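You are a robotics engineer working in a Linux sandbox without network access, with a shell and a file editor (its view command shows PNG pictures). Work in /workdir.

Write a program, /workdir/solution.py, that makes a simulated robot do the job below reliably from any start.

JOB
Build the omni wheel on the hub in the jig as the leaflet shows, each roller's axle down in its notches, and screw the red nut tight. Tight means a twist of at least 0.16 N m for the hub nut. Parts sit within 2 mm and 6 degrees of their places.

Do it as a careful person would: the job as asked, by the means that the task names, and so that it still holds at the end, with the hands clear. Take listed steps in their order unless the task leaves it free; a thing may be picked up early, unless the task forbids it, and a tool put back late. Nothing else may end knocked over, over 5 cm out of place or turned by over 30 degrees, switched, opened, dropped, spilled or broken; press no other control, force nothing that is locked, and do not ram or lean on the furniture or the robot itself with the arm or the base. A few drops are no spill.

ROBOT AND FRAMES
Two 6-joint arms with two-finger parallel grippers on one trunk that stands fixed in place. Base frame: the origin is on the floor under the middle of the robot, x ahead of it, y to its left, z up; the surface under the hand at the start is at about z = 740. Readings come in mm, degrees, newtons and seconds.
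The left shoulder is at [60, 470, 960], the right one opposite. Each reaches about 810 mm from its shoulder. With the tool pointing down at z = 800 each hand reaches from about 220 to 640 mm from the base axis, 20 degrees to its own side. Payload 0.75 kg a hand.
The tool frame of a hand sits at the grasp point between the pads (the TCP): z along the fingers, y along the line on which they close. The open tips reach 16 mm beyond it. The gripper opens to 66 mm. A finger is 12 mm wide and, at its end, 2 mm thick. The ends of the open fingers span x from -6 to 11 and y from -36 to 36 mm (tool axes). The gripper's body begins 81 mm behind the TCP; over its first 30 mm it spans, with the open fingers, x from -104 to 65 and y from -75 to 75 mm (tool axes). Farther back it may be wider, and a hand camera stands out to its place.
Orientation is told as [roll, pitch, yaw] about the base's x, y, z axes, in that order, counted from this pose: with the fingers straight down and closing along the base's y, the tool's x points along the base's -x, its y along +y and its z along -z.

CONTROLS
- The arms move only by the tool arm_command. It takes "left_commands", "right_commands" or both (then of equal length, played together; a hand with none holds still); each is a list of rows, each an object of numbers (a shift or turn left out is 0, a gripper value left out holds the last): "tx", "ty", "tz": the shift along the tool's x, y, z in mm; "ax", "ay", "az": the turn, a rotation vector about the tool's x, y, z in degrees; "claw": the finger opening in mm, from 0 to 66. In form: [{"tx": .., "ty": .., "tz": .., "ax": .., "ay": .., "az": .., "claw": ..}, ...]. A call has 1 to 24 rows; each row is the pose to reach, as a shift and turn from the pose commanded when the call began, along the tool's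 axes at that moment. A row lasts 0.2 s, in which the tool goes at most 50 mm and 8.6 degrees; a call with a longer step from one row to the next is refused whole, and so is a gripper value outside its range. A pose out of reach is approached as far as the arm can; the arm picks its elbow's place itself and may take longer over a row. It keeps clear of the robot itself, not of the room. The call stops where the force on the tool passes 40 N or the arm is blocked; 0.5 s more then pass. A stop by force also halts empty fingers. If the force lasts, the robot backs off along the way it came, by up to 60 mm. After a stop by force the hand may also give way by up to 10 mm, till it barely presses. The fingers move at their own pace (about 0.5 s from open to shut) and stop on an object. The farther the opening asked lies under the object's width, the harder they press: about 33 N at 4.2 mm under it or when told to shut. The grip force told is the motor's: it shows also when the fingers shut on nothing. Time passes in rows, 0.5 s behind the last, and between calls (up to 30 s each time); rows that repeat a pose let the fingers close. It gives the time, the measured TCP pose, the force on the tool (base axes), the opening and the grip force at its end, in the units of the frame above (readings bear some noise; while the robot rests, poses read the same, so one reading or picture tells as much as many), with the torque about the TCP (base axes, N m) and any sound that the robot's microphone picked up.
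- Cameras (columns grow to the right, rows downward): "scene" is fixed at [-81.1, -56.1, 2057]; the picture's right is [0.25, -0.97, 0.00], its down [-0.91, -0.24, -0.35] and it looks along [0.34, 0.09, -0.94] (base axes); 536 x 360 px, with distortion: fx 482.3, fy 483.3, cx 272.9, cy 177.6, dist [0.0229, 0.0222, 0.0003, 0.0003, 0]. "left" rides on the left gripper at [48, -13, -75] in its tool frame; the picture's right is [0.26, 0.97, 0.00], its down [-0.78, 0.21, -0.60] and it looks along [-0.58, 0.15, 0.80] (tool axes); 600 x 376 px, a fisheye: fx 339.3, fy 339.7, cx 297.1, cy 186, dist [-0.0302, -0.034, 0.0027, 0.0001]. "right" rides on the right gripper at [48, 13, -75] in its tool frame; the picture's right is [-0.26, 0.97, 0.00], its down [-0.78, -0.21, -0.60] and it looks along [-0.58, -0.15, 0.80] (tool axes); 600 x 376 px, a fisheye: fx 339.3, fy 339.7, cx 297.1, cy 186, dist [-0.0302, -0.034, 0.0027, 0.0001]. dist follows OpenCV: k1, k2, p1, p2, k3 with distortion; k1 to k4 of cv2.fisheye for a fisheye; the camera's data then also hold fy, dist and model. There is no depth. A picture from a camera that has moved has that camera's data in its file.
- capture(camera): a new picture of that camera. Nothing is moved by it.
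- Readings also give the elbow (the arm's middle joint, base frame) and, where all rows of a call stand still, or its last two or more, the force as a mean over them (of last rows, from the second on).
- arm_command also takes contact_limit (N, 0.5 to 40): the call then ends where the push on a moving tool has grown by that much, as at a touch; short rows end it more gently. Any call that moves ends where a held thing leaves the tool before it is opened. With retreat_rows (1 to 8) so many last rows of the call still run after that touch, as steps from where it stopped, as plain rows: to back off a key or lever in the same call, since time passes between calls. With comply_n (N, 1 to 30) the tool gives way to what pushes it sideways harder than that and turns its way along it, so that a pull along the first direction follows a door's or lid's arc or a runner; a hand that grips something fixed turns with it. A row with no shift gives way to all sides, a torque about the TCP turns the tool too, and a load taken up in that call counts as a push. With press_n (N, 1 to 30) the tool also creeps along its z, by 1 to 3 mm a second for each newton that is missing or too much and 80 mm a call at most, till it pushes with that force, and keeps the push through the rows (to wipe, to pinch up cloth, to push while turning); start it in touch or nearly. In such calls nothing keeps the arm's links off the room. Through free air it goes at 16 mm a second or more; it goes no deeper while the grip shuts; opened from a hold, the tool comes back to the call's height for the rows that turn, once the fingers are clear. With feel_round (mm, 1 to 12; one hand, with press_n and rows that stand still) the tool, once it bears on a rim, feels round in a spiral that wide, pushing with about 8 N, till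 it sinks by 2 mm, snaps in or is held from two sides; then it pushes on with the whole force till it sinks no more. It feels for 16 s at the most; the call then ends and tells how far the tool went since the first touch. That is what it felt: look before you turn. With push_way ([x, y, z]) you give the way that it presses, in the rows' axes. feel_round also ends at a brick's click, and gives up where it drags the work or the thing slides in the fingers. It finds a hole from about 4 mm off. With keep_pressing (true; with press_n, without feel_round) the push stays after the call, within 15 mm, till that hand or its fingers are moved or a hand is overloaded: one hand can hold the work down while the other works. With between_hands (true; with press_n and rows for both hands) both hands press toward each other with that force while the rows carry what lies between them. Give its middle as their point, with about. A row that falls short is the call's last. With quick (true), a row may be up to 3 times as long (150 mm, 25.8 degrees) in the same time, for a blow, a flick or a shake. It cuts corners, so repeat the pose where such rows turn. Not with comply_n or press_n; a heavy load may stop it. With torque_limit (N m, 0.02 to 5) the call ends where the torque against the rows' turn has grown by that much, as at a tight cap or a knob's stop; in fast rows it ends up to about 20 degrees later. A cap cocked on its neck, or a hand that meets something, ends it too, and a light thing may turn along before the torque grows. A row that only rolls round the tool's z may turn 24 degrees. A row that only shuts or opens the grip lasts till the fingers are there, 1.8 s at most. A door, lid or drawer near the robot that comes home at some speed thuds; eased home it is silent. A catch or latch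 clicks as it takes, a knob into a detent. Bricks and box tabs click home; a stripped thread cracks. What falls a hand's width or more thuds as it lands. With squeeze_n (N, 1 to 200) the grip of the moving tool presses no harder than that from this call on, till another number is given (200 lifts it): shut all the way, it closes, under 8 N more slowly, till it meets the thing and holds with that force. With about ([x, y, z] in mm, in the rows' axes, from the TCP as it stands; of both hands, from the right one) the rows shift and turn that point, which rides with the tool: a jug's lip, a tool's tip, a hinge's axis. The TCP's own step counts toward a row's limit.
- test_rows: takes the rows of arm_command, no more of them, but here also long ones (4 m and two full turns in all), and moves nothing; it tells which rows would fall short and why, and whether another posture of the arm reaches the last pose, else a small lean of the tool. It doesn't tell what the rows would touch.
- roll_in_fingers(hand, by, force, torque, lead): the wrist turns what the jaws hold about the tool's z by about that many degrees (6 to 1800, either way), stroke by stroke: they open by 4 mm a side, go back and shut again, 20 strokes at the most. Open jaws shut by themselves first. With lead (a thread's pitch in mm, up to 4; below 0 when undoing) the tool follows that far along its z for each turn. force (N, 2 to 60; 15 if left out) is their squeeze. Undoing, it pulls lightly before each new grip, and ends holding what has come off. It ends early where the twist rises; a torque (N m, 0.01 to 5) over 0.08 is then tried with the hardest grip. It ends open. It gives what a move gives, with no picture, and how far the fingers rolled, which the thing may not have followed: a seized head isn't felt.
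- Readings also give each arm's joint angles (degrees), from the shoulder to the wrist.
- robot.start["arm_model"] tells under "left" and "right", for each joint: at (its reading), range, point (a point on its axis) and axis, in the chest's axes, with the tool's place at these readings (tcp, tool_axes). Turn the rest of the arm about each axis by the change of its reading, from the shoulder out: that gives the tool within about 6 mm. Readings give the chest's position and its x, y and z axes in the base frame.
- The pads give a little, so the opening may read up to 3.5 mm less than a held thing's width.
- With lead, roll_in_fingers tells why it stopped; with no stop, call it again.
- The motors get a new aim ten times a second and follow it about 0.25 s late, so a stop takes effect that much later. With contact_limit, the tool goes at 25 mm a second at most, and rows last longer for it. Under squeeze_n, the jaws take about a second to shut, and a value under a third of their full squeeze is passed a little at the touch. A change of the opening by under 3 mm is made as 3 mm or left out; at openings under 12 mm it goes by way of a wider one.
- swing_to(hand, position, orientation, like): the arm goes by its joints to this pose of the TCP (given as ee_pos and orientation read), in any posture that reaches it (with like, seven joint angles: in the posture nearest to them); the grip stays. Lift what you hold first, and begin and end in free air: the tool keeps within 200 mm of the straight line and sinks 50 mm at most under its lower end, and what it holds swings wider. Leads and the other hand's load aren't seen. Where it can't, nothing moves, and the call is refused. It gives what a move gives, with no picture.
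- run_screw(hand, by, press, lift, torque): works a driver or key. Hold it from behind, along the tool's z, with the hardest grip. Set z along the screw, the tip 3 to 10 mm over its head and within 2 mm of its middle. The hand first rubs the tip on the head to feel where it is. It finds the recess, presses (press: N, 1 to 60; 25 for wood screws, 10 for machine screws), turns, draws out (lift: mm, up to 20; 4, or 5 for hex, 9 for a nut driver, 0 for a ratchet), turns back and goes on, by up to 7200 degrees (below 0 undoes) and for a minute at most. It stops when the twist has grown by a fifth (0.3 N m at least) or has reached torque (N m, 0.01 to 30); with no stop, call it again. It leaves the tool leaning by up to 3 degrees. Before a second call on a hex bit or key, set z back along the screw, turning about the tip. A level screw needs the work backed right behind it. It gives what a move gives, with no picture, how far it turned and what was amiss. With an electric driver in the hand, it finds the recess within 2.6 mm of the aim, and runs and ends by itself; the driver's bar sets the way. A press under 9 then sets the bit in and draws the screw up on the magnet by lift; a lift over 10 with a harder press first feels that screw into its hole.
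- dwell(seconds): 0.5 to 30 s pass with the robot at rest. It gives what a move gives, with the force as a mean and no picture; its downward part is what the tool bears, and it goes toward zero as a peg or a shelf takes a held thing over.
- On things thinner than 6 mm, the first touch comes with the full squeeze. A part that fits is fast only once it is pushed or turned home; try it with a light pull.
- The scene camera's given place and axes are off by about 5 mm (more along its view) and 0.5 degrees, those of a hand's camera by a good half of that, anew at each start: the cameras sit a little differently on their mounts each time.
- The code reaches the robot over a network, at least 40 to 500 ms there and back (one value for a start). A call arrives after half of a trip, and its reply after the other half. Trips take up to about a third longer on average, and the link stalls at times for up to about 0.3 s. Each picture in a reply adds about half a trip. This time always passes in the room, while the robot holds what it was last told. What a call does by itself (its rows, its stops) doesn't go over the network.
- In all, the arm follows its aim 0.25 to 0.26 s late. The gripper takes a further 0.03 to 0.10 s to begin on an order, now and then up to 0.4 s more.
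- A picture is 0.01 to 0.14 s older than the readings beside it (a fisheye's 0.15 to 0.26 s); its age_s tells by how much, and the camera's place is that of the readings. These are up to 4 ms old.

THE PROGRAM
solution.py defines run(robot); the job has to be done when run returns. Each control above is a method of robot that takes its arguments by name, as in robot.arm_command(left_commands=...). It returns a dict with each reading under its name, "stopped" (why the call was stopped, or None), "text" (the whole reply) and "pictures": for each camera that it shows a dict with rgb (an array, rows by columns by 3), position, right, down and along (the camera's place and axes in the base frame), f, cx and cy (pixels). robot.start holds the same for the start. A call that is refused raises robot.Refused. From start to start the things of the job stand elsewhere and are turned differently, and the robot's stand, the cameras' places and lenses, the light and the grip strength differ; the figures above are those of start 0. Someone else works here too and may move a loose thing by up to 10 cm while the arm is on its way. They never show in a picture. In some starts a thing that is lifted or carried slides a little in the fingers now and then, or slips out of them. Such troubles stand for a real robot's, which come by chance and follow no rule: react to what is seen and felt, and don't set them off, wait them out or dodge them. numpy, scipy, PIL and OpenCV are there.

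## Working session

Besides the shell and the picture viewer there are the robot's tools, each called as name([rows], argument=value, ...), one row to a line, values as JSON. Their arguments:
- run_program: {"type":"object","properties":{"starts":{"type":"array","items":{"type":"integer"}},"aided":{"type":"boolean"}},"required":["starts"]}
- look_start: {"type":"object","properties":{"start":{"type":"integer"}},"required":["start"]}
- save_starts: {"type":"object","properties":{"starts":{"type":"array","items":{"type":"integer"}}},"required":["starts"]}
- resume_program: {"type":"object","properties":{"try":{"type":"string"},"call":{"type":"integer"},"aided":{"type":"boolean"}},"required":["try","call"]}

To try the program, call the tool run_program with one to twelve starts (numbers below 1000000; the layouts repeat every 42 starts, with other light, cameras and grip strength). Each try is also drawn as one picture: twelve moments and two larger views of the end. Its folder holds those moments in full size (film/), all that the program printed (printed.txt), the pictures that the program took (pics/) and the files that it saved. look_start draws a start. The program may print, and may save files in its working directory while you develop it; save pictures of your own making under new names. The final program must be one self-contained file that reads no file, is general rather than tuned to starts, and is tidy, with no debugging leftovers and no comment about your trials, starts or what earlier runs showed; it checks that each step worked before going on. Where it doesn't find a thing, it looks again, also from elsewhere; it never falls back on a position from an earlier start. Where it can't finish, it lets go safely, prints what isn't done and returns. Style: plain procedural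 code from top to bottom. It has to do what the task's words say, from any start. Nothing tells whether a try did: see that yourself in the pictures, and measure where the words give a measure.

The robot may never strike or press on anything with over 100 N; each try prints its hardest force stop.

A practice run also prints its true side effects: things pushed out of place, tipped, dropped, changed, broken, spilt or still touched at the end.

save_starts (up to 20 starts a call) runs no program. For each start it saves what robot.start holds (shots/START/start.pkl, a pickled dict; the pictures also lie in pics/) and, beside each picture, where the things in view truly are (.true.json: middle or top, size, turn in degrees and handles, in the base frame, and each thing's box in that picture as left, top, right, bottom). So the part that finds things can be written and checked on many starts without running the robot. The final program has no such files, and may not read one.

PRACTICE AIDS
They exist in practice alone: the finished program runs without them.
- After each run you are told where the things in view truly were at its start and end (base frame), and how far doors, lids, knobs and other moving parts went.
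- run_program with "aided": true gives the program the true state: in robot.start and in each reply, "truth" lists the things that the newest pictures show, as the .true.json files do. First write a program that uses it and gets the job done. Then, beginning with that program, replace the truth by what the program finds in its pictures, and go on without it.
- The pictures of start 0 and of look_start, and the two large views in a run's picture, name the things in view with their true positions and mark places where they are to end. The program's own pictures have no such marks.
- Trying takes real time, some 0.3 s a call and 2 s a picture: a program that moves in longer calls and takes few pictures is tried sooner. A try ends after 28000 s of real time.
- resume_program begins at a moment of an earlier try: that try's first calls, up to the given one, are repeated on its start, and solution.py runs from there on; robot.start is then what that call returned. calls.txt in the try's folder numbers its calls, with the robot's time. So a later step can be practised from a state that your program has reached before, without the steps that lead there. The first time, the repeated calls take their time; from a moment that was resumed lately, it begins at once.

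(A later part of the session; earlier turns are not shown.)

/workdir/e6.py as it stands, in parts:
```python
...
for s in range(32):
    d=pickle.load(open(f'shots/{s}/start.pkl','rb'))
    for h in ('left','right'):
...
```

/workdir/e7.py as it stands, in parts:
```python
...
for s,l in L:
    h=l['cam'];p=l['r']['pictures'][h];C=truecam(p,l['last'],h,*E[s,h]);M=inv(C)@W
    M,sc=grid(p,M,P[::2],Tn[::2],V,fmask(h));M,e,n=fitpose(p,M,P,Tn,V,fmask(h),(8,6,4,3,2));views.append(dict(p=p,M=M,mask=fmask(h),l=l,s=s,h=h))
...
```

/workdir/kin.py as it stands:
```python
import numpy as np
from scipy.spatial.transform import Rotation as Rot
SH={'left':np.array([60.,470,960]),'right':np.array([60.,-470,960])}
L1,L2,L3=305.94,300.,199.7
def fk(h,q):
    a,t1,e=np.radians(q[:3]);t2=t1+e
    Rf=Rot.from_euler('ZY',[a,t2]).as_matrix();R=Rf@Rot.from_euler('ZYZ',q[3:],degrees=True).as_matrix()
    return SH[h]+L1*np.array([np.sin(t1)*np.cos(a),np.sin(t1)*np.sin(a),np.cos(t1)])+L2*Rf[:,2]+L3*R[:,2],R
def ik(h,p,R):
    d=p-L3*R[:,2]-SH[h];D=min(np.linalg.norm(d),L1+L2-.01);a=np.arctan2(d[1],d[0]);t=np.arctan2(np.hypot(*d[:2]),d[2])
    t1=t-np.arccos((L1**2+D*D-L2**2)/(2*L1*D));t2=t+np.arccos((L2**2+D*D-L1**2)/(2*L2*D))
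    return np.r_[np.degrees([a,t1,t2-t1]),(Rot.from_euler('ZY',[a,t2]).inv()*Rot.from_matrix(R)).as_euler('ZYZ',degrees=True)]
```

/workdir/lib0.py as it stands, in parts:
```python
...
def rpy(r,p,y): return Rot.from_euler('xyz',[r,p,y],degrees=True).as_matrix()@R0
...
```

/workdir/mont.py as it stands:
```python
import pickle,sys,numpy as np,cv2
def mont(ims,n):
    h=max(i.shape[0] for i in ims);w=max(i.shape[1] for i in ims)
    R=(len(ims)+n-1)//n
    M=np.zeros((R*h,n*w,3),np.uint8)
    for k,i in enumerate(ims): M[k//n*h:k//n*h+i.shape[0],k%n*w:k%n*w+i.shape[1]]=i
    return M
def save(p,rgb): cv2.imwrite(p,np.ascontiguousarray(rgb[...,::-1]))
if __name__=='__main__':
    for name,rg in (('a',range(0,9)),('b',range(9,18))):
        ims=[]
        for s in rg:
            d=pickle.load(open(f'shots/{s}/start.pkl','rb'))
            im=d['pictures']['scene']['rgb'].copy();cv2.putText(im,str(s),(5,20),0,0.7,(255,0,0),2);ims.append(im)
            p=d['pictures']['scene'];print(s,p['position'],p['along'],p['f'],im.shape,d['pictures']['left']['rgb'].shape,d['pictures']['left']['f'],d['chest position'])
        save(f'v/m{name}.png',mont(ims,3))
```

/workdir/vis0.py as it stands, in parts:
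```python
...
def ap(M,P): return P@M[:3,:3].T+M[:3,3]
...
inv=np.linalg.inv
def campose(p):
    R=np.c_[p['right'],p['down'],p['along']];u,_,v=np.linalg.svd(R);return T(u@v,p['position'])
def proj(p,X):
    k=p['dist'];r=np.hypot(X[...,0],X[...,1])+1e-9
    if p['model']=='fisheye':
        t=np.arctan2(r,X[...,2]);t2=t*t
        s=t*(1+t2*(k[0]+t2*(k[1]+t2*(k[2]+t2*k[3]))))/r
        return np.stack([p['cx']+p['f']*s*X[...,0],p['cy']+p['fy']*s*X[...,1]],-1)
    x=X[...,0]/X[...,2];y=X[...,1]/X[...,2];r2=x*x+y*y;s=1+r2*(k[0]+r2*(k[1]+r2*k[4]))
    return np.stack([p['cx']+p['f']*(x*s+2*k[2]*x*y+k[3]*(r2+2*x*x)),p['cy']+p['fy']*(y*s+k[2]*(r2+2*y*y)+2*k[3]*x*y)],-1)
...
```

View /workdir/v/a.png

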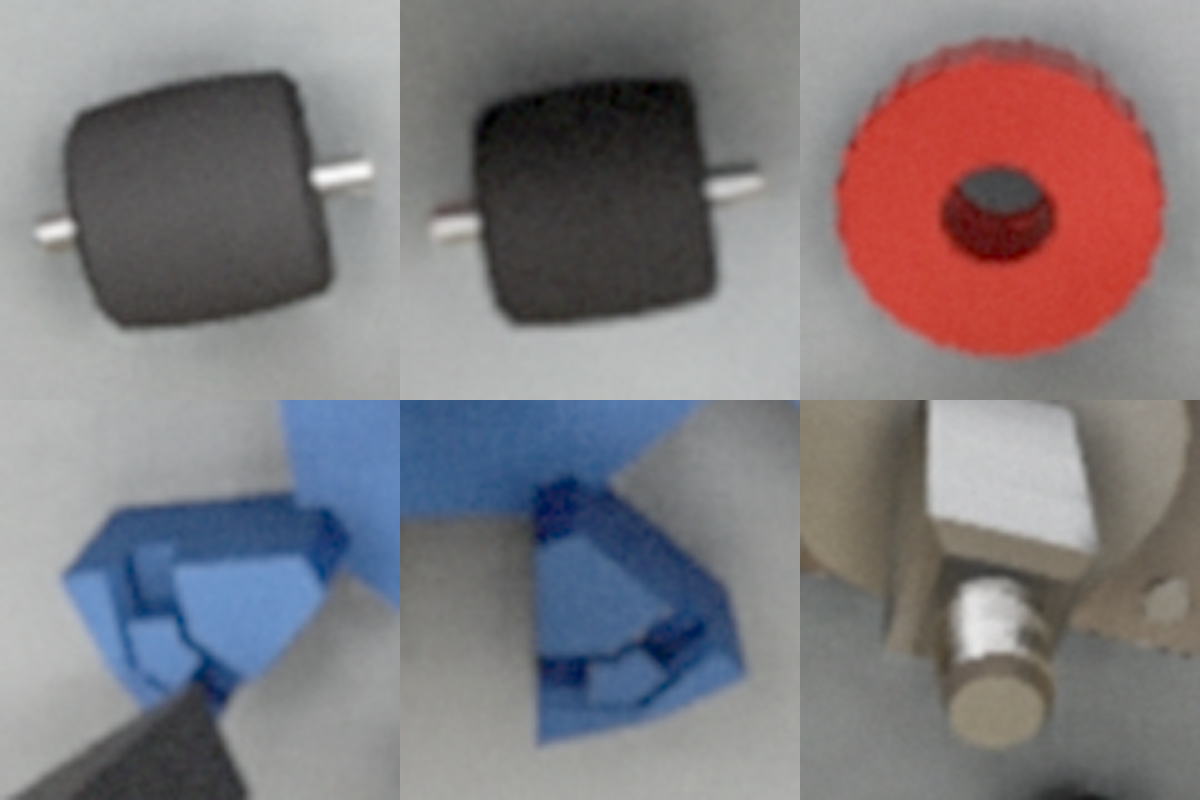

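View /workdir/v/b.png

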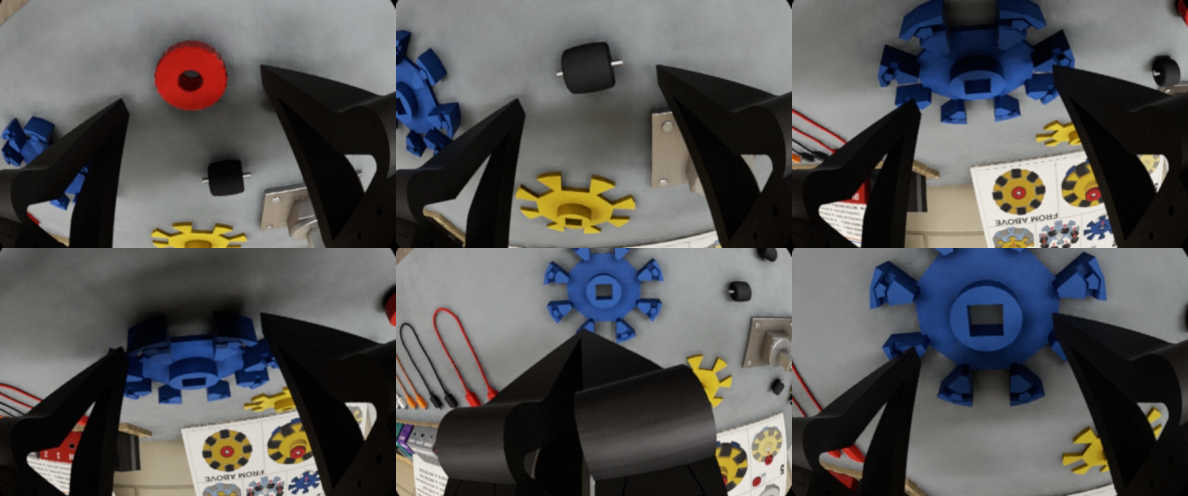

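```bash
cd /workdir && cat > e10.py <<'E'
from vis0 import *
ims=[]
for s in (1,3,6,8,10,13,14,19,21,27,29,30):
    p=pickle.load(open(f'shots/{s}/start.pkl','rb'))['pictures']['scene']
    X,Y=np.meshgrid(np.arange(1100,100,-3.),np.arange(600,-600,-3.),indexing='ij')
    uv=proj(p,ap(inv(campose(p)),np.stack([X,Y,0*X+745],-1))).astype(np.float32)
    im=cv2.remap(p['rgb'],uv[...,0],uv[...,1],cv2.INTER_CUBIC);cv2.putText(im,str(s),(5,20),0,.7,(255,0,0),2);ims.append(im)
save('v/a.png',mont(ims,3))
E
python e10.py
```

```text
(no output)
```

View /workdir/v/a.png

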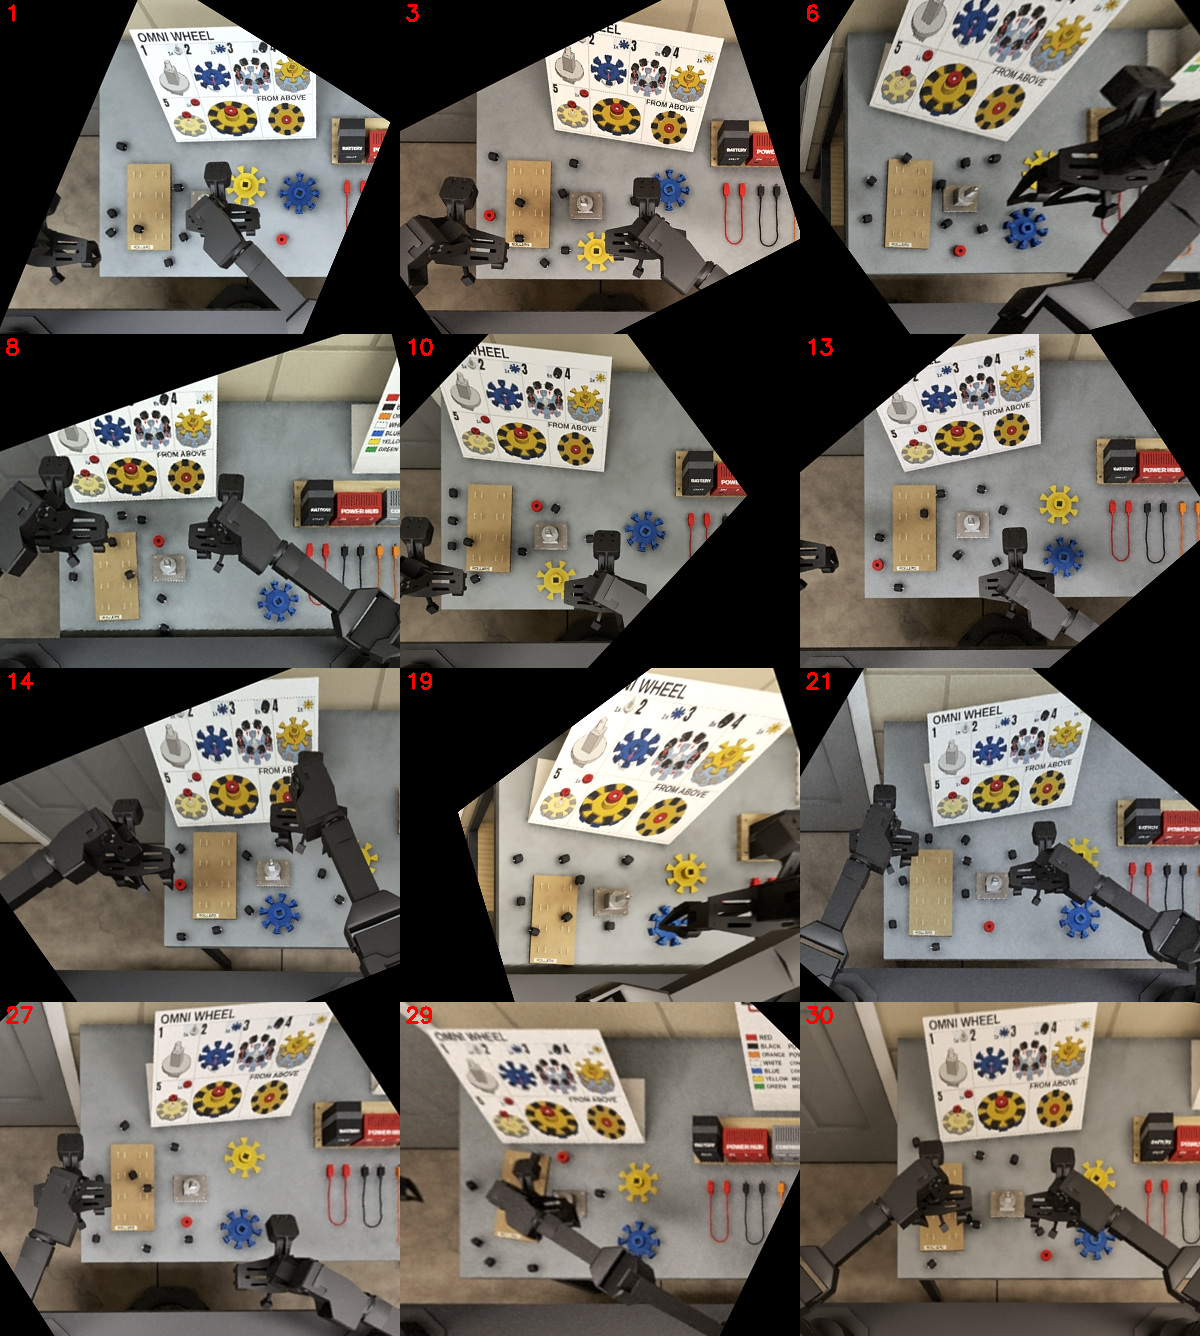

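```bash
cd /workdir && cat > e11.py <<'E'
import pickle,json,numpy as np
from kin import *
from lib0 import rpy
C=[];TH=[]
for s in range(32):
    d=pickle.load(open(f'shots/{s}/start.pkl','rb'));C.append(np.array(d['pictures']['scene']['position']))
    P=[t['centre'] for c in ('scene','left','right') for t in json.load(open(f'shots/{s}/pics/000_{c}.true.json'))['things'] if t['name'] in('wheel hub','notched plate','star plate','hub nut','rubber roller')]
    TH.append(np.array(P))
print(np.array(C).round(-1).astype(int).tolist())
print([j['range'] for j in d['arm_model']['right']['joints']] if 'joints' in d['arm_model']['right'] else d['arm_model']['right'])
for q in ([0,-15,115,0,80,0],[-30,-15,115,0,80,0],[-60,-15,115,0,80,0],[-90,-15,115,0,80,0],[-20,-30,125,0,80,0],[-50,-30,125,0,80,0]):
    worst=[]
    for c,P in zip(C,TH):
        m=1e9
        for h,sg in (('right',1),('left',-1)):
            qq=np.array(q,float);qq[0]*=sg;p,R=fk(h,qq);a,t=np.radians(qq[:2]);el=SH[h]+L1*np.array([np.sin(t)*np.cos(a),np.sin(t)*np.sin(a),np.cos(t)]);w=p-L3*R[:,2]
            B=[(x,50) for A,Bq in ((SH[h],el),(el,w),(w,p)) for x in np.linspace(A,Bq,8)]+[(p-100*R[:,2]-30*R[:,0],95)]
            for x,r in B:
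                u=(P-c)/np.linalg.norm(P-c,axis=1)[:,None];dd=np.linalg.norm(np.cross(u,x-c),axis=1)-r;m=min(m,dd.min())
        worst.append(m)
    print(q,p.round(),np.sort(worst)[:6].round())
E
python e11.py
```

```text
[[-80, -60, 2060], [280, -330, 1770], [110, -140, 1760], [230, -110, 1770], [80, -70, 1710], [280, -350, 1760], [160, 680, 1500], [50, -140, 2120], [130, -10, 1770], [250, 30, 1770], [270, -10, 1760], [120, -100, 1750], [260, 80, 1780], [330, -20, 1780], [0, -310, 1750], [100, 90, 1770], [250, 60, 1760], [180, -130, 1740], [130, 60, 1760], [190, 560, 1500], [310, -330, 1740], [-10, 240, 2060], [-50, -60, 2070], [200, -20, 1800], [200, 110, 1780], [140, -20, 1780], [240, -60, 1800], [270, 240, 1800], [310, 100, 1750], [-40, -770, 2210], [-70, 30, 2060], [150, 20, 1810]]
{'at': [54.76, 29.4, 0.0, 59.78, 0.0, 91.76, 54.42], 'range': [[-175.0, 175.0], [-104.0, 70.0], [0.0, 0.0], [2.0, 178.0], [-175.0, 175.0], [-105.0, 126.0], [-175.0, 175.0]], 'point': [[60.0, -470.0, -48.1], [60.0, -470.0, 0.0], [60.0, -470.0, 0.0], [174.9, -307.3, 232.1], [290.3, -144.0, 235.0], [348.0, -62.4, 236.4], [347.0, -63.8, 131.7]], 'axis': [[0.0, 0.0, 1.0], [-0.8167, 0.577, 0.0], [0.0, 0.0, 0.0], [-0.8167, 0.577, 0.0], [0.577, 0.8166, 0.0143], [-0.8167, 0.577, 0.0], [-0.0095, -0.0135, -0.9999]], 'slides': [False, False, False, False, False, False, False], 'tcp': [346.2, -65.1, 36.7], 'tool_axes': [[-0.9999, -0.005, 0.0088], [-0.0051, 0.9999, -0.0135], [-0.0087, -0.0135, -0.9999]]}
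[0, -15, 115, 0, 80, 0] [ 276.  470. 1004.] [-43. -29. -22.  69.  76.  82.]
[-30, -15, 115, 0, 80, 0] [ 247.  578. 1004.] [-37.  63.  96. 130. 169. 196.]
[-60, -15, 115, 0, 80, 0] [ 168.  657. 1004.] [ 63. 108. 121. 145. 149. 210.]
[-90, -15, 115, 0, 80, 0] [  60.  686. 1004.] [ 86. 105. 111. 116. 116. 183.]
[-20, -30, 125, 0, 80, 0] [ 213.  526. 1000.] [-30.  44.  61. 126. 131. 155.]
[-50, -30, 125, 0, 80, 0] [ 165.  595. 1000.] [ 35. 105. 133. 156. 168. 206.]
```

```bash
mkdir -p /workdir/src && cd /workdir && cat > src/a_geom.py <<'E'
"""Builds the omni wheel on the hub in the jig: notched plate, eight rollers, star plate, nut.

The scene camera maps the table. Each part is then measured with a hand camera by fitting its
outline, taken, measured again in the fingers and lowered into place against a fresh measurement
of the wheel. Lengths are in mm, angles in degrees, and poses are 4 x 4 matrices.
"""
from types import SimpleNamespace

import cv2
import numpy as np
from numpy.linalg import inv, norm
from scipy.spatial import ConvexHull
from scipy.spatial.transform import Rotation

TABLE = 740.0
UP = np.array([0.0, 0.0, 1.0])
HANDS = ("left", "right")

job = SimpleNamespace()  # all that is known about the robot and the table during a run


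class Trouble(Exception):
    """The job cannot be carried on."""


# ------------------------------------------------------------------ poses and solids

def pose(rotation=np.eye(3), place=(0, 0, 0)):
    frame = np.zeros(np.broadcast_shapes(np.shape(rotation)[:-2], np.shape(place)[:-1]) + (4, 4))
    frame[..., :3, :3], frame[..., :3, 3], frame[..., 3, 3] = rotation, place, 1
    return frame


def shift(place):
    return pose(place=place)


def spin(axis, degrees):
    return pose(Rotation.from_euler(axis, np.asarray(degrees, float)[..., None], degrees=True).as_matrix())


def turn_between(first, second):
    """The rotation vector, in the outer axes, that turns the first pose into the second."""
    return Rotation.from_matrix(second[:3, :3] @ first[:3, :3].T).as_rotvec(degrees=True)


def turned(frame, vector):
    """The pose turned about its own origin by a rotation vector in the outer axes."""
    return pose(Rotation.from_rotvec(vector, degrees=True).as_matrix() @ frame[:3, :3], frame[:3, 3])


def placed(frame, points):
    offset = frame[..., None, :3, 3] if frame.ndim > 2 else frame[:3, 3]
    return points @ np.swapaxes(frame[..., :3, :3], -1, -2) + offset


def unit(vectors):
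    return vectors / (norm(vectors, axis=-1, keepdims=True) + 1e-12)


def grid(*axes):
    return np.stack(np.meshgrid(*axes, indexing="ij"), -1).reshape(-1, len(axes)).astype(float)


def spread(limit, step):
    return step * np.arange(-int(limit / step), int(limit / step) + 1)


def level(outline, z):
    return np.c_[np.array(outline, float), np.full(len(outline), z)]


def circle(radius, count=32, start=0.0):
    angles = np.radians(start) + np.linspace(0, 2 * np.pi, count, endpoint=False)
    return radius * np.c_[np.cos(angles), np.sin(angles)]


def oblong(x, y):
    return np.array([(x, y), (-x, y), (-x, -y), (x, -y)], float)


def loop(outline, z):
    return level(np.vstack([outline, outline[:1]]), z)


def uprights(outline, low, high):
    return list(np.stack([level(outline, low), level(outline, high)], 1))


def solid(*corners):
    """A convex body as (planes, corners); the planes' values are negative inside it."""
    corners = np.vstack(corners).astype(float)
    return np.unique(ConvexHull(corners).equations.round(5), axis=0), corners


def prism(outline, low, high):
    return solid(level(outline, low), level(outline, high))


def solids_at(frame, solids):
    back = inv(frame)
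    return [(planes @ back, placed(frame, corners)) for planes, corners in solids]


def hidden(points, eye, solids, slack):
    """Which points the solids, each shrunk by slack, hide from the eye."""
    covered = np.zeros(len(points), bool)
    for planes, _ in solids:
        rate = (eye - points) @ planes[:, :3].T + 1e-9
        crossing = -(points @ planes[:, :3].T + planes[:, 3] + slack) / rate
        covered |= np.where(rate < 0, crossing, 0).max(1).clip(0) < np.where(rate > 0, crossing, 1).min(1).clip(None, 1)
    return covered


def clearance(frames, points, solids, enough):
    """For each pose, how far the points that ride on it stay from the solids, up to enough."""
    cloud = placed(frames, points).reshape(-1, 3)
    order = np.argsort(cloud[:, 2])
    x, y, z = cloud[order].T.copy()
    gaps = np.full(len(cloud), float(enough))
    for planes, corners in solids:
        low, high = corners.min(0) - enough, corners.max(0) + enough
        end = np.searchsorted(z, high[2])
        near = order[:end][(x[:end] > low[0]) & (x[:end] < high[0]) & (y[:end] > low[1]) & (y[:end] < high[1])]
        gaps[near] = np.minimum(gaps[near], (planes[:, :3] @ cloud[near].T + planes[:, 3:]).max(0))
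    return gaps.reshape(len(frames), len(points)).min(1)


def traced(lines, step=2.0):
    """Points along the polylines, with the direction of the line at each."""
    starts = np.vstack([line[:-1] for line in lines])
    spans = np.vstack([np.diff(line, axis=0) for line in lines])
    counts = np.maximum(1, np.round(norm(spans, axis=1) / step)).astype(int)
    which = np.repeat(np.arange(len(starts)), counts)
    shares = np.concatenate([(np.arange(count) + 0.5) / count for count in counts])
    return starts[which] + shares[:, None] * spans[which], unit(spans)[which]


E
cat > src/b_parts.py <<'E'
# ------------------------------------------------------------------ the parts and the gripper
# The origin of the hub, a plate or the nut is the middle of its underside; a plate's x points
# through a pocket. The origin of a roller is its middle, and its y is the axle.

FLANGE_TOP, SHANK_TOP, STUD_TOP = 31.5, 63.0, 76.0
NOTCHED_HEIGHT, STAR_HEIGHT, NUT_HEIGHT = 14.6, 16.0, 15.0
SEAT = (50.0, 0.0, 11.0)  # the middle of a roller whose axle is down in the notches
BARREL = np.array([(-10.75, 10.4), (-10.0, 11.2), (-7.5, 11.55), (-5, 11.8), (-2.5, 11.95), (0, 12),
                   (2.5, 11.95), (5, 11.8), (7.5, 11.55), (10.0, 11.2), (10.75, 10.4)])  # (y, radius)
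TIP = 15.3  # the finger tips along the tool's z
MID_PAD = 3.3  # the middle of the finger tips along the tool's x


def part(name, lines, solids, **more):
    edges = traced(lines)
    return SimpleNamespace(name=name, edges=lambda eye: edges, solids=solids, dark=False, **more)


def boss_grasps(height, yaws):
    """Tool poses that take a round boss of this height by its sides, at several leans."""
    down = spin("y", 180) @ shift((-MID_PAD, 0, -TIP))
    return np.array([shift((0, 0, height + 5 * np.sin(np.radians(abs(lean))))) @ spin("z", yaw) @ spin("y", lean)
                     @ shift((0, 0, 0)) @ down for yaw in yaws for lean in range(-45, 50, 5)])


def with_mirror(half):
    """The outline of a plate's arm from its half; the arm's middle lies at 22.5 degrees."""
    half = np.array(half, float)
    return np.vstack([half, (half @ np.array([[1, 1], [1, -1]]) / np.sqrt(2))[::-1]])


def on_arm(x):
    return x, x * np.tan(np.pi / 8)


def make_plate(name, arm_lines, arm_solids, height):
    """A plate from one of its eight arms: a disc with a round boss and a square hole."""
    turns = spin("z", np.arange(0, 360, 45))
    lines = [placed(turn, line) for turn in turns for line in arm_lines]
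    lines += [loop(circle(17), height), loop(circle(17), 3.7), loop(oblong(8.15, 8.15), height)]
    solids = [body for turn in turns for body in solids_at(turn, arm_solids)]
    solids += [prism(circle(40.2, 8, 22.5), 0, 3.7), prism(circle(17, 24), 0, height)]
    return part(name, lines, solids, height=height, twins=turns[::2], width=34.0,
                grasps=boss_grasps(height - 8.5, range(0, 90, 10)),
                shell=np.vstack([level(circle(radius, 24), z) for radius in (20, 40, 60) for z in (0, height)]))


def make_notched_plate():
    top, side = NOTCHED_HEIGHT, 11.75
    inner = with_mirror([(33.9, side), (46.4, side), on_arm(46.4)])
    outer = with_mirror([on_arm(53.75), (53.75, side), (58.4, side), on_arm(55.5)])
    stop = with_mirror([(48, 17), (52.5, 17), on_arm(52.5)])
    foot = with_mirror([(37.2, side), (58.4, side), on_arm(55.5)])
    floor = with_mirror([(48, side), (52.5, side)])
    pocket = np.array([(37.2, -side), (37.2, side)])
    lines = [loop(inner, top), level(outer, top), level(stop, top), level(foot, 0), level(pocket, 0), level(pocket, 3.7),
             level(floor[:2], 9.4), level(floor[2:], 9.4), *uprights(outer[[2, 5]], 0, top), *uprights(inner[[0, 5]], 3.7, top)]
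    solids = [prism(inner, 0, top), prism(outer[:4], 0, top), prism(outer[4:], 0, top), prism(stop, 0, top),
              prism(np.vstack([inner, outer]), 0, 9.4)]
    return make_plate("notched plate", lines, solids, top)


def make_star_plate():
    arm = with_mirror([(37.2, 12.05), (58.5, 12.05), on_arm(55.45)])
    lines = [level(np.vstack([(37.2, -12.05), arm]), z) for z in (0, 3.85)]
    return make_plate("star plate", lines, [prism(arm, 0, 3.85)], STAR_HEIGHT)


def make_hub():
    base, block, shank = oblong(40.4, 50.4), oblong(22.3, 22.3), oblong(8.2, 8.2)
    lines = [loop(base, 0), loop(base, 4.8), loop(block, 4.8), loop(block, 26.2), *uprights(block, 4.8, 26.2),
             loop(circle(24), FLANGE_TOP), loop(shank, FLANGE_TOP), loop(shank, 60.4), *uprights(shank, FLANGE_TOP, 60.4),
             loop(oblong(6.2, 6.2), SHANK_TOP), loop(circle(4.15, 16), STUD_TOP)]
    lines += [loop(circle(3.4, 12) + bolt, 7.2) for bolt in oblong(30.55, 40.8)]
    solids = [prism(base, 0, 4.8), prism(block, 0, 26.2), prism(circle(24, 24), 26.2, FLANGE_TOP),
              solid(level(shank, 0), level(shank, 60.4), level(oblong(6.2, 6.2), SHANK_TOP)),
              solid(level(circle(5, 12), 0), level(circle(5, 12), STUD_TOP - 1), level(circle(4.15, 12), STUD_TOP))]
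    return part("hub", lines, solids)


def make_nut():
    lines = [loop(circle(15.8), NUT_HEIGHT), loop(circle(15.8), 0), loop(circle(5.6, 16), NUT_HEIGHT)]
    body = prism(circle(15.8, 24), 0, NUT_HEIGHT)
    return part("nut", lines, [body], height=NUT_HEIGHT, twins=spin("z", np.arange(0, 360, 10)), width=32.0,
                grasps=boss_grasps(NUT_HEIGHT - 11, [0]), shell=body[1])


def barrel_outline(eye):
    """The silhouette of a roller as the eye sees it: both flanks and the rims of its ends."""
    y, radius = BARREL[1:-1].T
    bearing, distance = np.arctan2(eye[2], eye[0]), np.hypot(eye[0], eye[2])
    graze = np.arccos(np.clip((radius + np.gradient(radius, y) * (eye[1] - y)) / distance, -1, 1))
    lines = [np.c_[radius * np.cos(bearing + side * graze), y, radius * np.sin(bearing + side * graze)] for side in (1, -1)]
    for end, (rim, shoulder) in ((-1, BARREL[:2]), (1, BARREL[:-3:-1])):
        beyond = end * (eye[1] - rim[0])
        y, radius = shoulder if abs(beyond) > distance else rim
        angles = bearing + np.pi * (beyond > 0) + np.linspace(-1.25, 1.25, 17)
        lines.append(np.c_[radius * np.cos(angles), np.full(17, y), radius * np.sin(angles)])
    return traced(lines, 1.2)


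def make_roller():
    def rings(profile, count):
        return np.vstack([level(circle(radius, count), y)[:, [0, 2, 1]] for y, radius in profile])

    body, axle = solid(rings(BARREL[[0, 2, 8, 10]], 16)), solid(rings([(-16.5, 1.5), (16.5, 1.5)], 6))
    down = spin("y", 180) @ shift((-MID_PAD, 0, -TIP))
    across = [spin("z", 90) @ spin("y", lean) @ shift((0, 0, -4)) @ down for lean in range(-40, 45, 5)]
    by_axle = [shift((0, 0, -4)) @ down]
    rolls = spin("y", np.arange(0, 360, 5))
    return SimpleNamespace(name="roller", edges=barrel_outline, solids=[axle, body], dark=True,
                           twins=np.vstack([rolls, rolls @ spin("z", 180)]), width=24.0,
                           grasps=np.array(across + by_axle), shell=np.vstack([body[1], axle[1]]))


def finger_section(opening, side, back):
    """The corners of a finger's cross-section, this far back from its tip."""
    far, near = -1.35 - 0.353 * back, 8.5 + 0.198 * back
    inner, outer = opening / 2 + 0.096 * back, opening / 2 + 1.7 + 0.436 * back
    return level([(far, side * inner), (near, side * inner), (near, side * outer), (far, side * outer)], TIP - back)


def finger_solids(opening):
    """The fingers and their mounts, which hide part of a hand's picture."""
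    fingers = [solid(finger_section(opening, side, 0), finger_section(opening, side, 96)) for side in (1, -1)]
    mounts = [prism(oblong(25, 26) + (2, side * (opening / 2 + 12)), -81, -47) for side in (1, -1)]
    return fingers + mounts


def finger_edges(opening):
    """The edges of the fingers that the hand's own camera sees."""
    lines = []
    for side in (1, -1):
        def edge(corner, *backs):
            return np.array([finger_section(opening, side, back)[corner] for back in backs])
        lines += [finger_section(opening, side, 0)[:2], edge(0, 1.5, 45), edge(1, 10, 30), edge(2, 2, 28)]
    return part("fingers", lines, [])


def gripper_points(opening):
    """Points on the fingers, the body and the camera, for keeping them clear of things."""
    backs = (0, 1.5, 3, 5, 7.5, 10, 14, 19, 25, 32, 40, 50, 62, 78)
    sections = [finger_section(opening, side, back) for side in (1, -1) for back in backs]
    fingers = [traced([np.vstack([section, section[:1]])], 6 + (TIP - section[0, 2]) / 8)[0] for section in sections]
    body = grid(np.linspace(-104, 65, 5), np.linspace(-75, 75, 5), [-81])
    return np.vstack(sections + fingers + [body, level(oblong(16, 28) + (48, 0), -64)])


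HUB, NOTCHED, STAR, NUT, ROLLER = make_hub(), make_notched_plate(), make_star_plate(), make_nut(), make_roller()


E
cat > src/c_vision.py <<'E'
# ------------------------------------------------------------------ finding outlines in pictures

def camera_pose(picture):
    axes = np.c_[picture["right"], picture["down"], picture["along"]]
    return pose(Rotation.from_matrix(axes).as_matrix(), picture["position"])


def make_view(picture, camera, blockers=()):
    """A picture with the pose of its camera and the solids that are in its way."""
    rgb = picture["rgb"].astype(np.float32)
    return SimpleNamespace(lens=picture, camera=camera, rgb=rgb, smooth=cv2.GaussianBlur(rgb, (0, 0), 0.7),
                           blockers=list(blockers))


def project(view, points):
    lens, k = view.lens, view.lens["dist"]
    x, y, z = np.moveaxis(placed(inv(view.camera), points), -1, 0)
    off_axis = np.hypot(x, y) + 1e-9
    angle = np.minimum(np.arctan2(off_axis, z), 1.3)
    if lens["model"] == "fisheye":
        scale = angle * np.polyval([k[3], k[2], k[1], k[0], 1], angle ** 2) / off_axis
    else:
        scale = np.tan(angle) * np.polyval([k[4], k[1], k[0], 1], np.minimum(np.tan(angle) ** 2, 1)) / off_axis
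    return np.stack([lens["cx"] + lens["f"] * scale * x, lens["cy"] + lens["fy"] * scale * y], -1)


def sampled(image, pixels):
    pixels = pixels.astype(np.float32)
    return cv2.remap(image, pixels[..., 0], pixels[..., 1], cv2.INTER_LINEAR)


def visible_edges(view, model, frame, blockers):
    """The model's edge points that show in the view, their pixels, and the edges' normals there."""
    eye = view.camera[:3, 3]
    points, tangents = model.edges(placed(inv(frame), eye))
    world = placed(frame, points)
    pixels = project(view, world)
    normals = unit(project(view, placed(frame, points + 0.1 * tangents)) - pixels)[:, ::-1] * (1, -1)
    if model.dark:
        normals *= np.sign(((pixels - project(view, frame[:3, 3])) * normals).sum(1))[:, None]
    keep = np.flatnonzero((pixels > 5).all(1) & (pixels < np.array(view.rgb.shape[1::-1]) - 6).all(1))
    keep = keep[~hidden(world[keep], eye, view.blockers, -1.2)]
    keep = keep[~hidden(world[keep], eye, blockers, -0.4)]
    keep = keep[~hidden(world[keep], eye, solids_at(frame, model.solids), 0.5 if model.dark else 0.15)]
    return points[keep], pixels[keep], normals[keep]


def nearest_edges(view, pixels, normals, reach, dark):
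    """How far along each normal the picture has an edge, and whether it has one within reach."""
    steps = spread(reach + 1, 0.5)
    line = pixels[:, None] + steps[:, None] * normals[:, None]
    along = (normals[:, ::-1] * (1, -1))[:, None]
    colours = sum(sampled(view.smooth, line + side * along) for side in (-1, 0, 1)) / 3
    change = colours[:, 2:] - colours[:, :-2]
    slope = change.sum(2).clip(0) / np.sqrt(3) if dark else norm(change, axis=2)
    strength = slope / np.sqrt(4 * colours[:, 1:-1].mean(2) + 32)
    before, here, after = slope[:, :-2], slope[:, 1:-1], slope[:, 2:]
    peaks = np.where((here >= before) & (here >= after), strength[:, 1:-1], 0)
    steps = steps[2:-2]
    best = np.arange(len(pixels)), (np.sqrt(peaks.clip(0, 1)) * np.exp(-0.5 * (steps / reach) ** 2)).argmax(1)
    between = 0.25 * (before - after)[best] / np.minimum((before - 2 * here + after)[best], -1e-6)
    return steps[best[1]] + between.clip(-0.25, 0.25), peaks[best] > 0.18


def fit(view, model, guess, blockers, doubt, reaches=(6, 4, 3, 2, 2)):
    """Moves the guessed pose until the model's edges lie on the picture's.

    doubt tells how far the guess may be off, along and about its own axes. The result holds the
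    pose, the number of edge points that agree with the picture and their share of those in view.
    """
    def moved(values):
        return guess @ pose(Rotation.from_rotvec(values[3:], degrees=True).as_matrix(), values[:3])

    values, pull = np.zeros(6), np.diag(1 / np.square(np.array(doubt, float)))
    for reach in reaches:
        points, pixels, normals = visible_edges(view, model, moved(values), blockers)
        if len(points) < 10:
            return SimpleNamespace(pose=guess, count=0, share=0.0)
        offsets, found = nearest_edges(view, pixels, normals, reach, model.dark)
        slopes = np.stack([((project(view, placed(moved(values + 0.01 * axis), points)) - pixels) * normals).sum(1) / 0.01
                           for axis in np.eye(6)], 1)
        change = np.zeros(6)
        for scale in np.geomspace(reach / 2, reach / 5, 6):
            weights = found / (1 + ((slopes @ change - offsets) / scale) ** 2)
            change = np.linalg.solve(slopes.T * weights @ slopes + pull, slopes.T @ (weights * offsets) - pull @ values)
        values = values + change
    agree = found & (abs(slopes @ change - offsets) < 0.8)
    return SimpleNamespace(pose=moved(values), count=int(agree.sum()), share=float(agree.mean()))


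def edge_directions(image, dark, blur):
    """A complex picture of the edges' directions; doubled angles unless the dark side counts."""
    tone = cv2.GaussianBlur(np.sqrt(image + 8), (0, 0), 0.8)
    slope = (cv2.Sobel(tone, cv2.CV_32F, 1, 0) + 1j * cv2.Sobel(tone, cv2.CV_32F, 0, 1)) / 8
    if dark:
        field = slope.sum(2) / (abs(slope.sum(2)) + 0.8)
    else:
        field = (slope ** 2).sum(2) / ((abs(slope) ** 2).sum(2) + 0.03)
    return cv2.GaussianBlur(np.dstack([field.real, field.imag]).astype(np.float32), (0, 0), blur)


def search(view, model, guesses, shifts, blockers, doubt, tries=4, blur=2.0):
    """Slides each guessed pose over the shifts, fits the most promising ones and gives the best."""
    field = edge_directions(view.rgb, model.dark, blur)
    ranked = []
    for guess in guesses:
        points, _, normals = visible_edges(view, model, guess, blockers)
        if len(points) < 10:
            continue
        some = slice(None, None, 1 + len(points) // 200)
        way = (normals[some] @ (1, 1j)) ** (1 if model.dark else 2)
        met = sampled(field, project(view, placed(guess, points[some]) + shifts[:, None]))
        scores = (met[..., 0] * way.real + met[..., 1] * way.imag).mean(1)
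        for _ in range(2):
            best = shifts[scores.argmax()]
            ranked.append((scores.max(), shift(best) @ guess))
            scores[norm((shifts - best)[:, :2], axis=1) < 6] = -1
    ranked.sort(key=lambda entry: -entry[0])
    fits = [fit(view, model, frame, blockers, doubt, (3 * blur, 6, 4, 3, 2, 2)) for _, frame in ranked[:tries]]
    return max(fits, key=lambda result: result.share * result.count ** 0.3,
               default=SimpleNamespace(pose=guesses[0], count=0, share=0.0))


E
cat > dv.py <<'E'
# development helpers
import pickle,glob,cv2,numpy as np,sys,time
from mont import mont,save
np.set_printoptions(suppress=True,linewidth=200,precision=2)
exec(''.join(open(f).read() for f in sorted(glob.glob('/workdir/src/[a-y]_*.py'))))
def draw(view,model,frame,blockers=(),f=2,im=None,col=(255,0,0),g=.6):
    if im is None: im=cv2.resize(((view.rgb/255.)**g*255).astype(np.uint8),None,fx=f,fy=f,interpolation=cv2.INTER_CUBIC)
    for u in visible_edges(view,model,frame,list(blockers))[1]: cv2.circle(im,tuple(np.round(((u+.5)*f-.5)*8).astype(int)),7,col,-1,cv2.LINE_AA,3)
    return im
def crop(im,view,P,f,r):
    u=(project(view,np.array(P,float))*f).astype(int);im=np.pad(im,((999,999),(999,999),(0,0)));return im[u[1]-r+999:u[1]+r+999,u[0]-r+999:u[0]+r+999]
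def drawsolids(im,view,solids,f,col=(0,255,0)):
    for _,c in solids:
        P=np.vstack([np.linspace(a,b,6) for a in c[:12] for b in c[:12]]);cv2.polylines(im,[cv2.convexHull((project(view,P)*f).astype(np.int32))],True,col,1)
E
cat > t1.py <<'E'
from dv import *
import lib0
L=pickle.load(open('runs/006_start0/log.pkl','rb'))
ims=[];big=[]
p=L[12]['r']['pictures']['right'];print({k:v for k,v in p.items() if k!='rgb'})
for i,name,model in ((12,'rubber roller',ROLLER),(13,'rubber roller',ROLLER),(10,'rubber roller',ROLLER),(10,'hub nut',NUT),(11,'hub nut',NUT),(5,'notched plate',NOTCHED),(8,'star plate',STAR),(15,'wheel hub',HUB),(19,'notched plate',NOTCHED)):
    l=L[i];h=l['cam'];p=l['r']['pictures'][h];tool=pose(lib0.rpy(*l['last'][h+'_orientation']),l['last'][h+'_ee_pos']);w=l['last'][h+'_gripper_width']
    v=make_view(p,camera_pose(p));t0=time.time()
    if w>20: F=search(v,finger_edges(w),[tool],grid(*[spread(7,1)]*3),[],(5,5,5,.2,.2,.2));off=inv(tool)@F.pose
    tool=tool@off;v.blockers=solids_at(tool,finger_solids(w))
    c=min((np.array(t['centre']) for t in l['r']['truth'] if t['name']==name),key=lambda c:norm(c[:2]-tool[:2,3]))
    if model is not ROLLER: c[2]=740
    yaws={'roller':range(0,180,15),'nut':[0],'hub':range(-8,9,4)}.get(model.name,range(0,90,5))
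    t1=time.time();r=search(v,model,shift(c)@spin('z',list(yaws)),grid(spread(21,2),spread(21,2),spread(10,10)),[],(20,20,20,6,6,20))
    print(i,name,off[:3,3],round(F.share,2),r.count,round(r.share,2),r.pose[:3,3]-c,r.pose[2,:2]*57.3,round(t1-t0,2),round(time.time()-t1,2))
    f=4 if model in(ROLLER,NUT) else 1.3
    ims.append(crop(draw(v,model,r.pose,f=f),v,r.pose[:3,3]+[0,0,0 if model is ROLLER else 10],f,200))
    if i in(19,12): im=draw(v,finger_edges(w),tool,f=1);drawsolids(im,v,v.blockers,1);big.append(im)
save('v/a.png',np.vstack([mont(ims[:8],3),mont(big,2)]))
E
python t1.py
```

```text
{'position': array([321.6, -39. , 880.6]), 'right': array([ 0.26,  0.97, -0.01]), 'down': array([ 0.78, -0.2 ,  0.59]), 'along': array([ 0.57, -0.16, -0.8 ]), 'f': 339.3, 'cx': 297.1, 'cy': 186.0, 'fy': 339.7, 'dist': array([-0.03, -0.03,  0.  ,  0.  ]), 'model': 'fisheye', 'age_s': 0.228}
12 rubber roller [-0.61 -3.45 -0.41] 0.98 62 1.0 [-1.9  -1.14  2.38] [-0.01  4.01] 0.08 0.1
13 rubber roller [-0.62 -3.53 -0.19] 1.0 62 1.0 [-0.99 -2.03  2.52] [-0.02  3.83] 0.07 0.1
10 rubber roller [-0.56 -3.44 -0.03] 0.96 23 1.0 [ 1.7  -3.04  3.33] [ 0.  -0.1] 0.06 0.07
10 hub nut [-0.56 -3.44 -0.03] 0.96 67 0.63 [-2.19 -2.03  2.76] [2.31 0.53] 0.06 0.04
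11 hub nut [-0.48 -3.56 -0.11] 0.99 68 0.64 [-0.78 -2.93  2.65] [1.98 1.04] 0.06 0.04
5 notched plate [-0.65 -3.21 -0.23] 0.91 623 0.91 [-1.94 -0.7   2.98] [1.85 2.05] 0.06 0.53
8 star plate [-0.65 -3.6  -0.33] 0.98 453 0.96 [-2.44 -1.05  4.6 ] [2.03 2.91] 0.07 0.3
15 wheel hub [-0.62 -3.03 -0.68] 0.92 285 0.74 [-2.16  0.35  2.35] [-3.53  2.42] 0.06 0.15
19 notched plate [-0.62 -3.03 -0.68] 0.92 679 0.89 [-6.74  2.13  2.22] [1.89 2.42] 0.0 0.59
```

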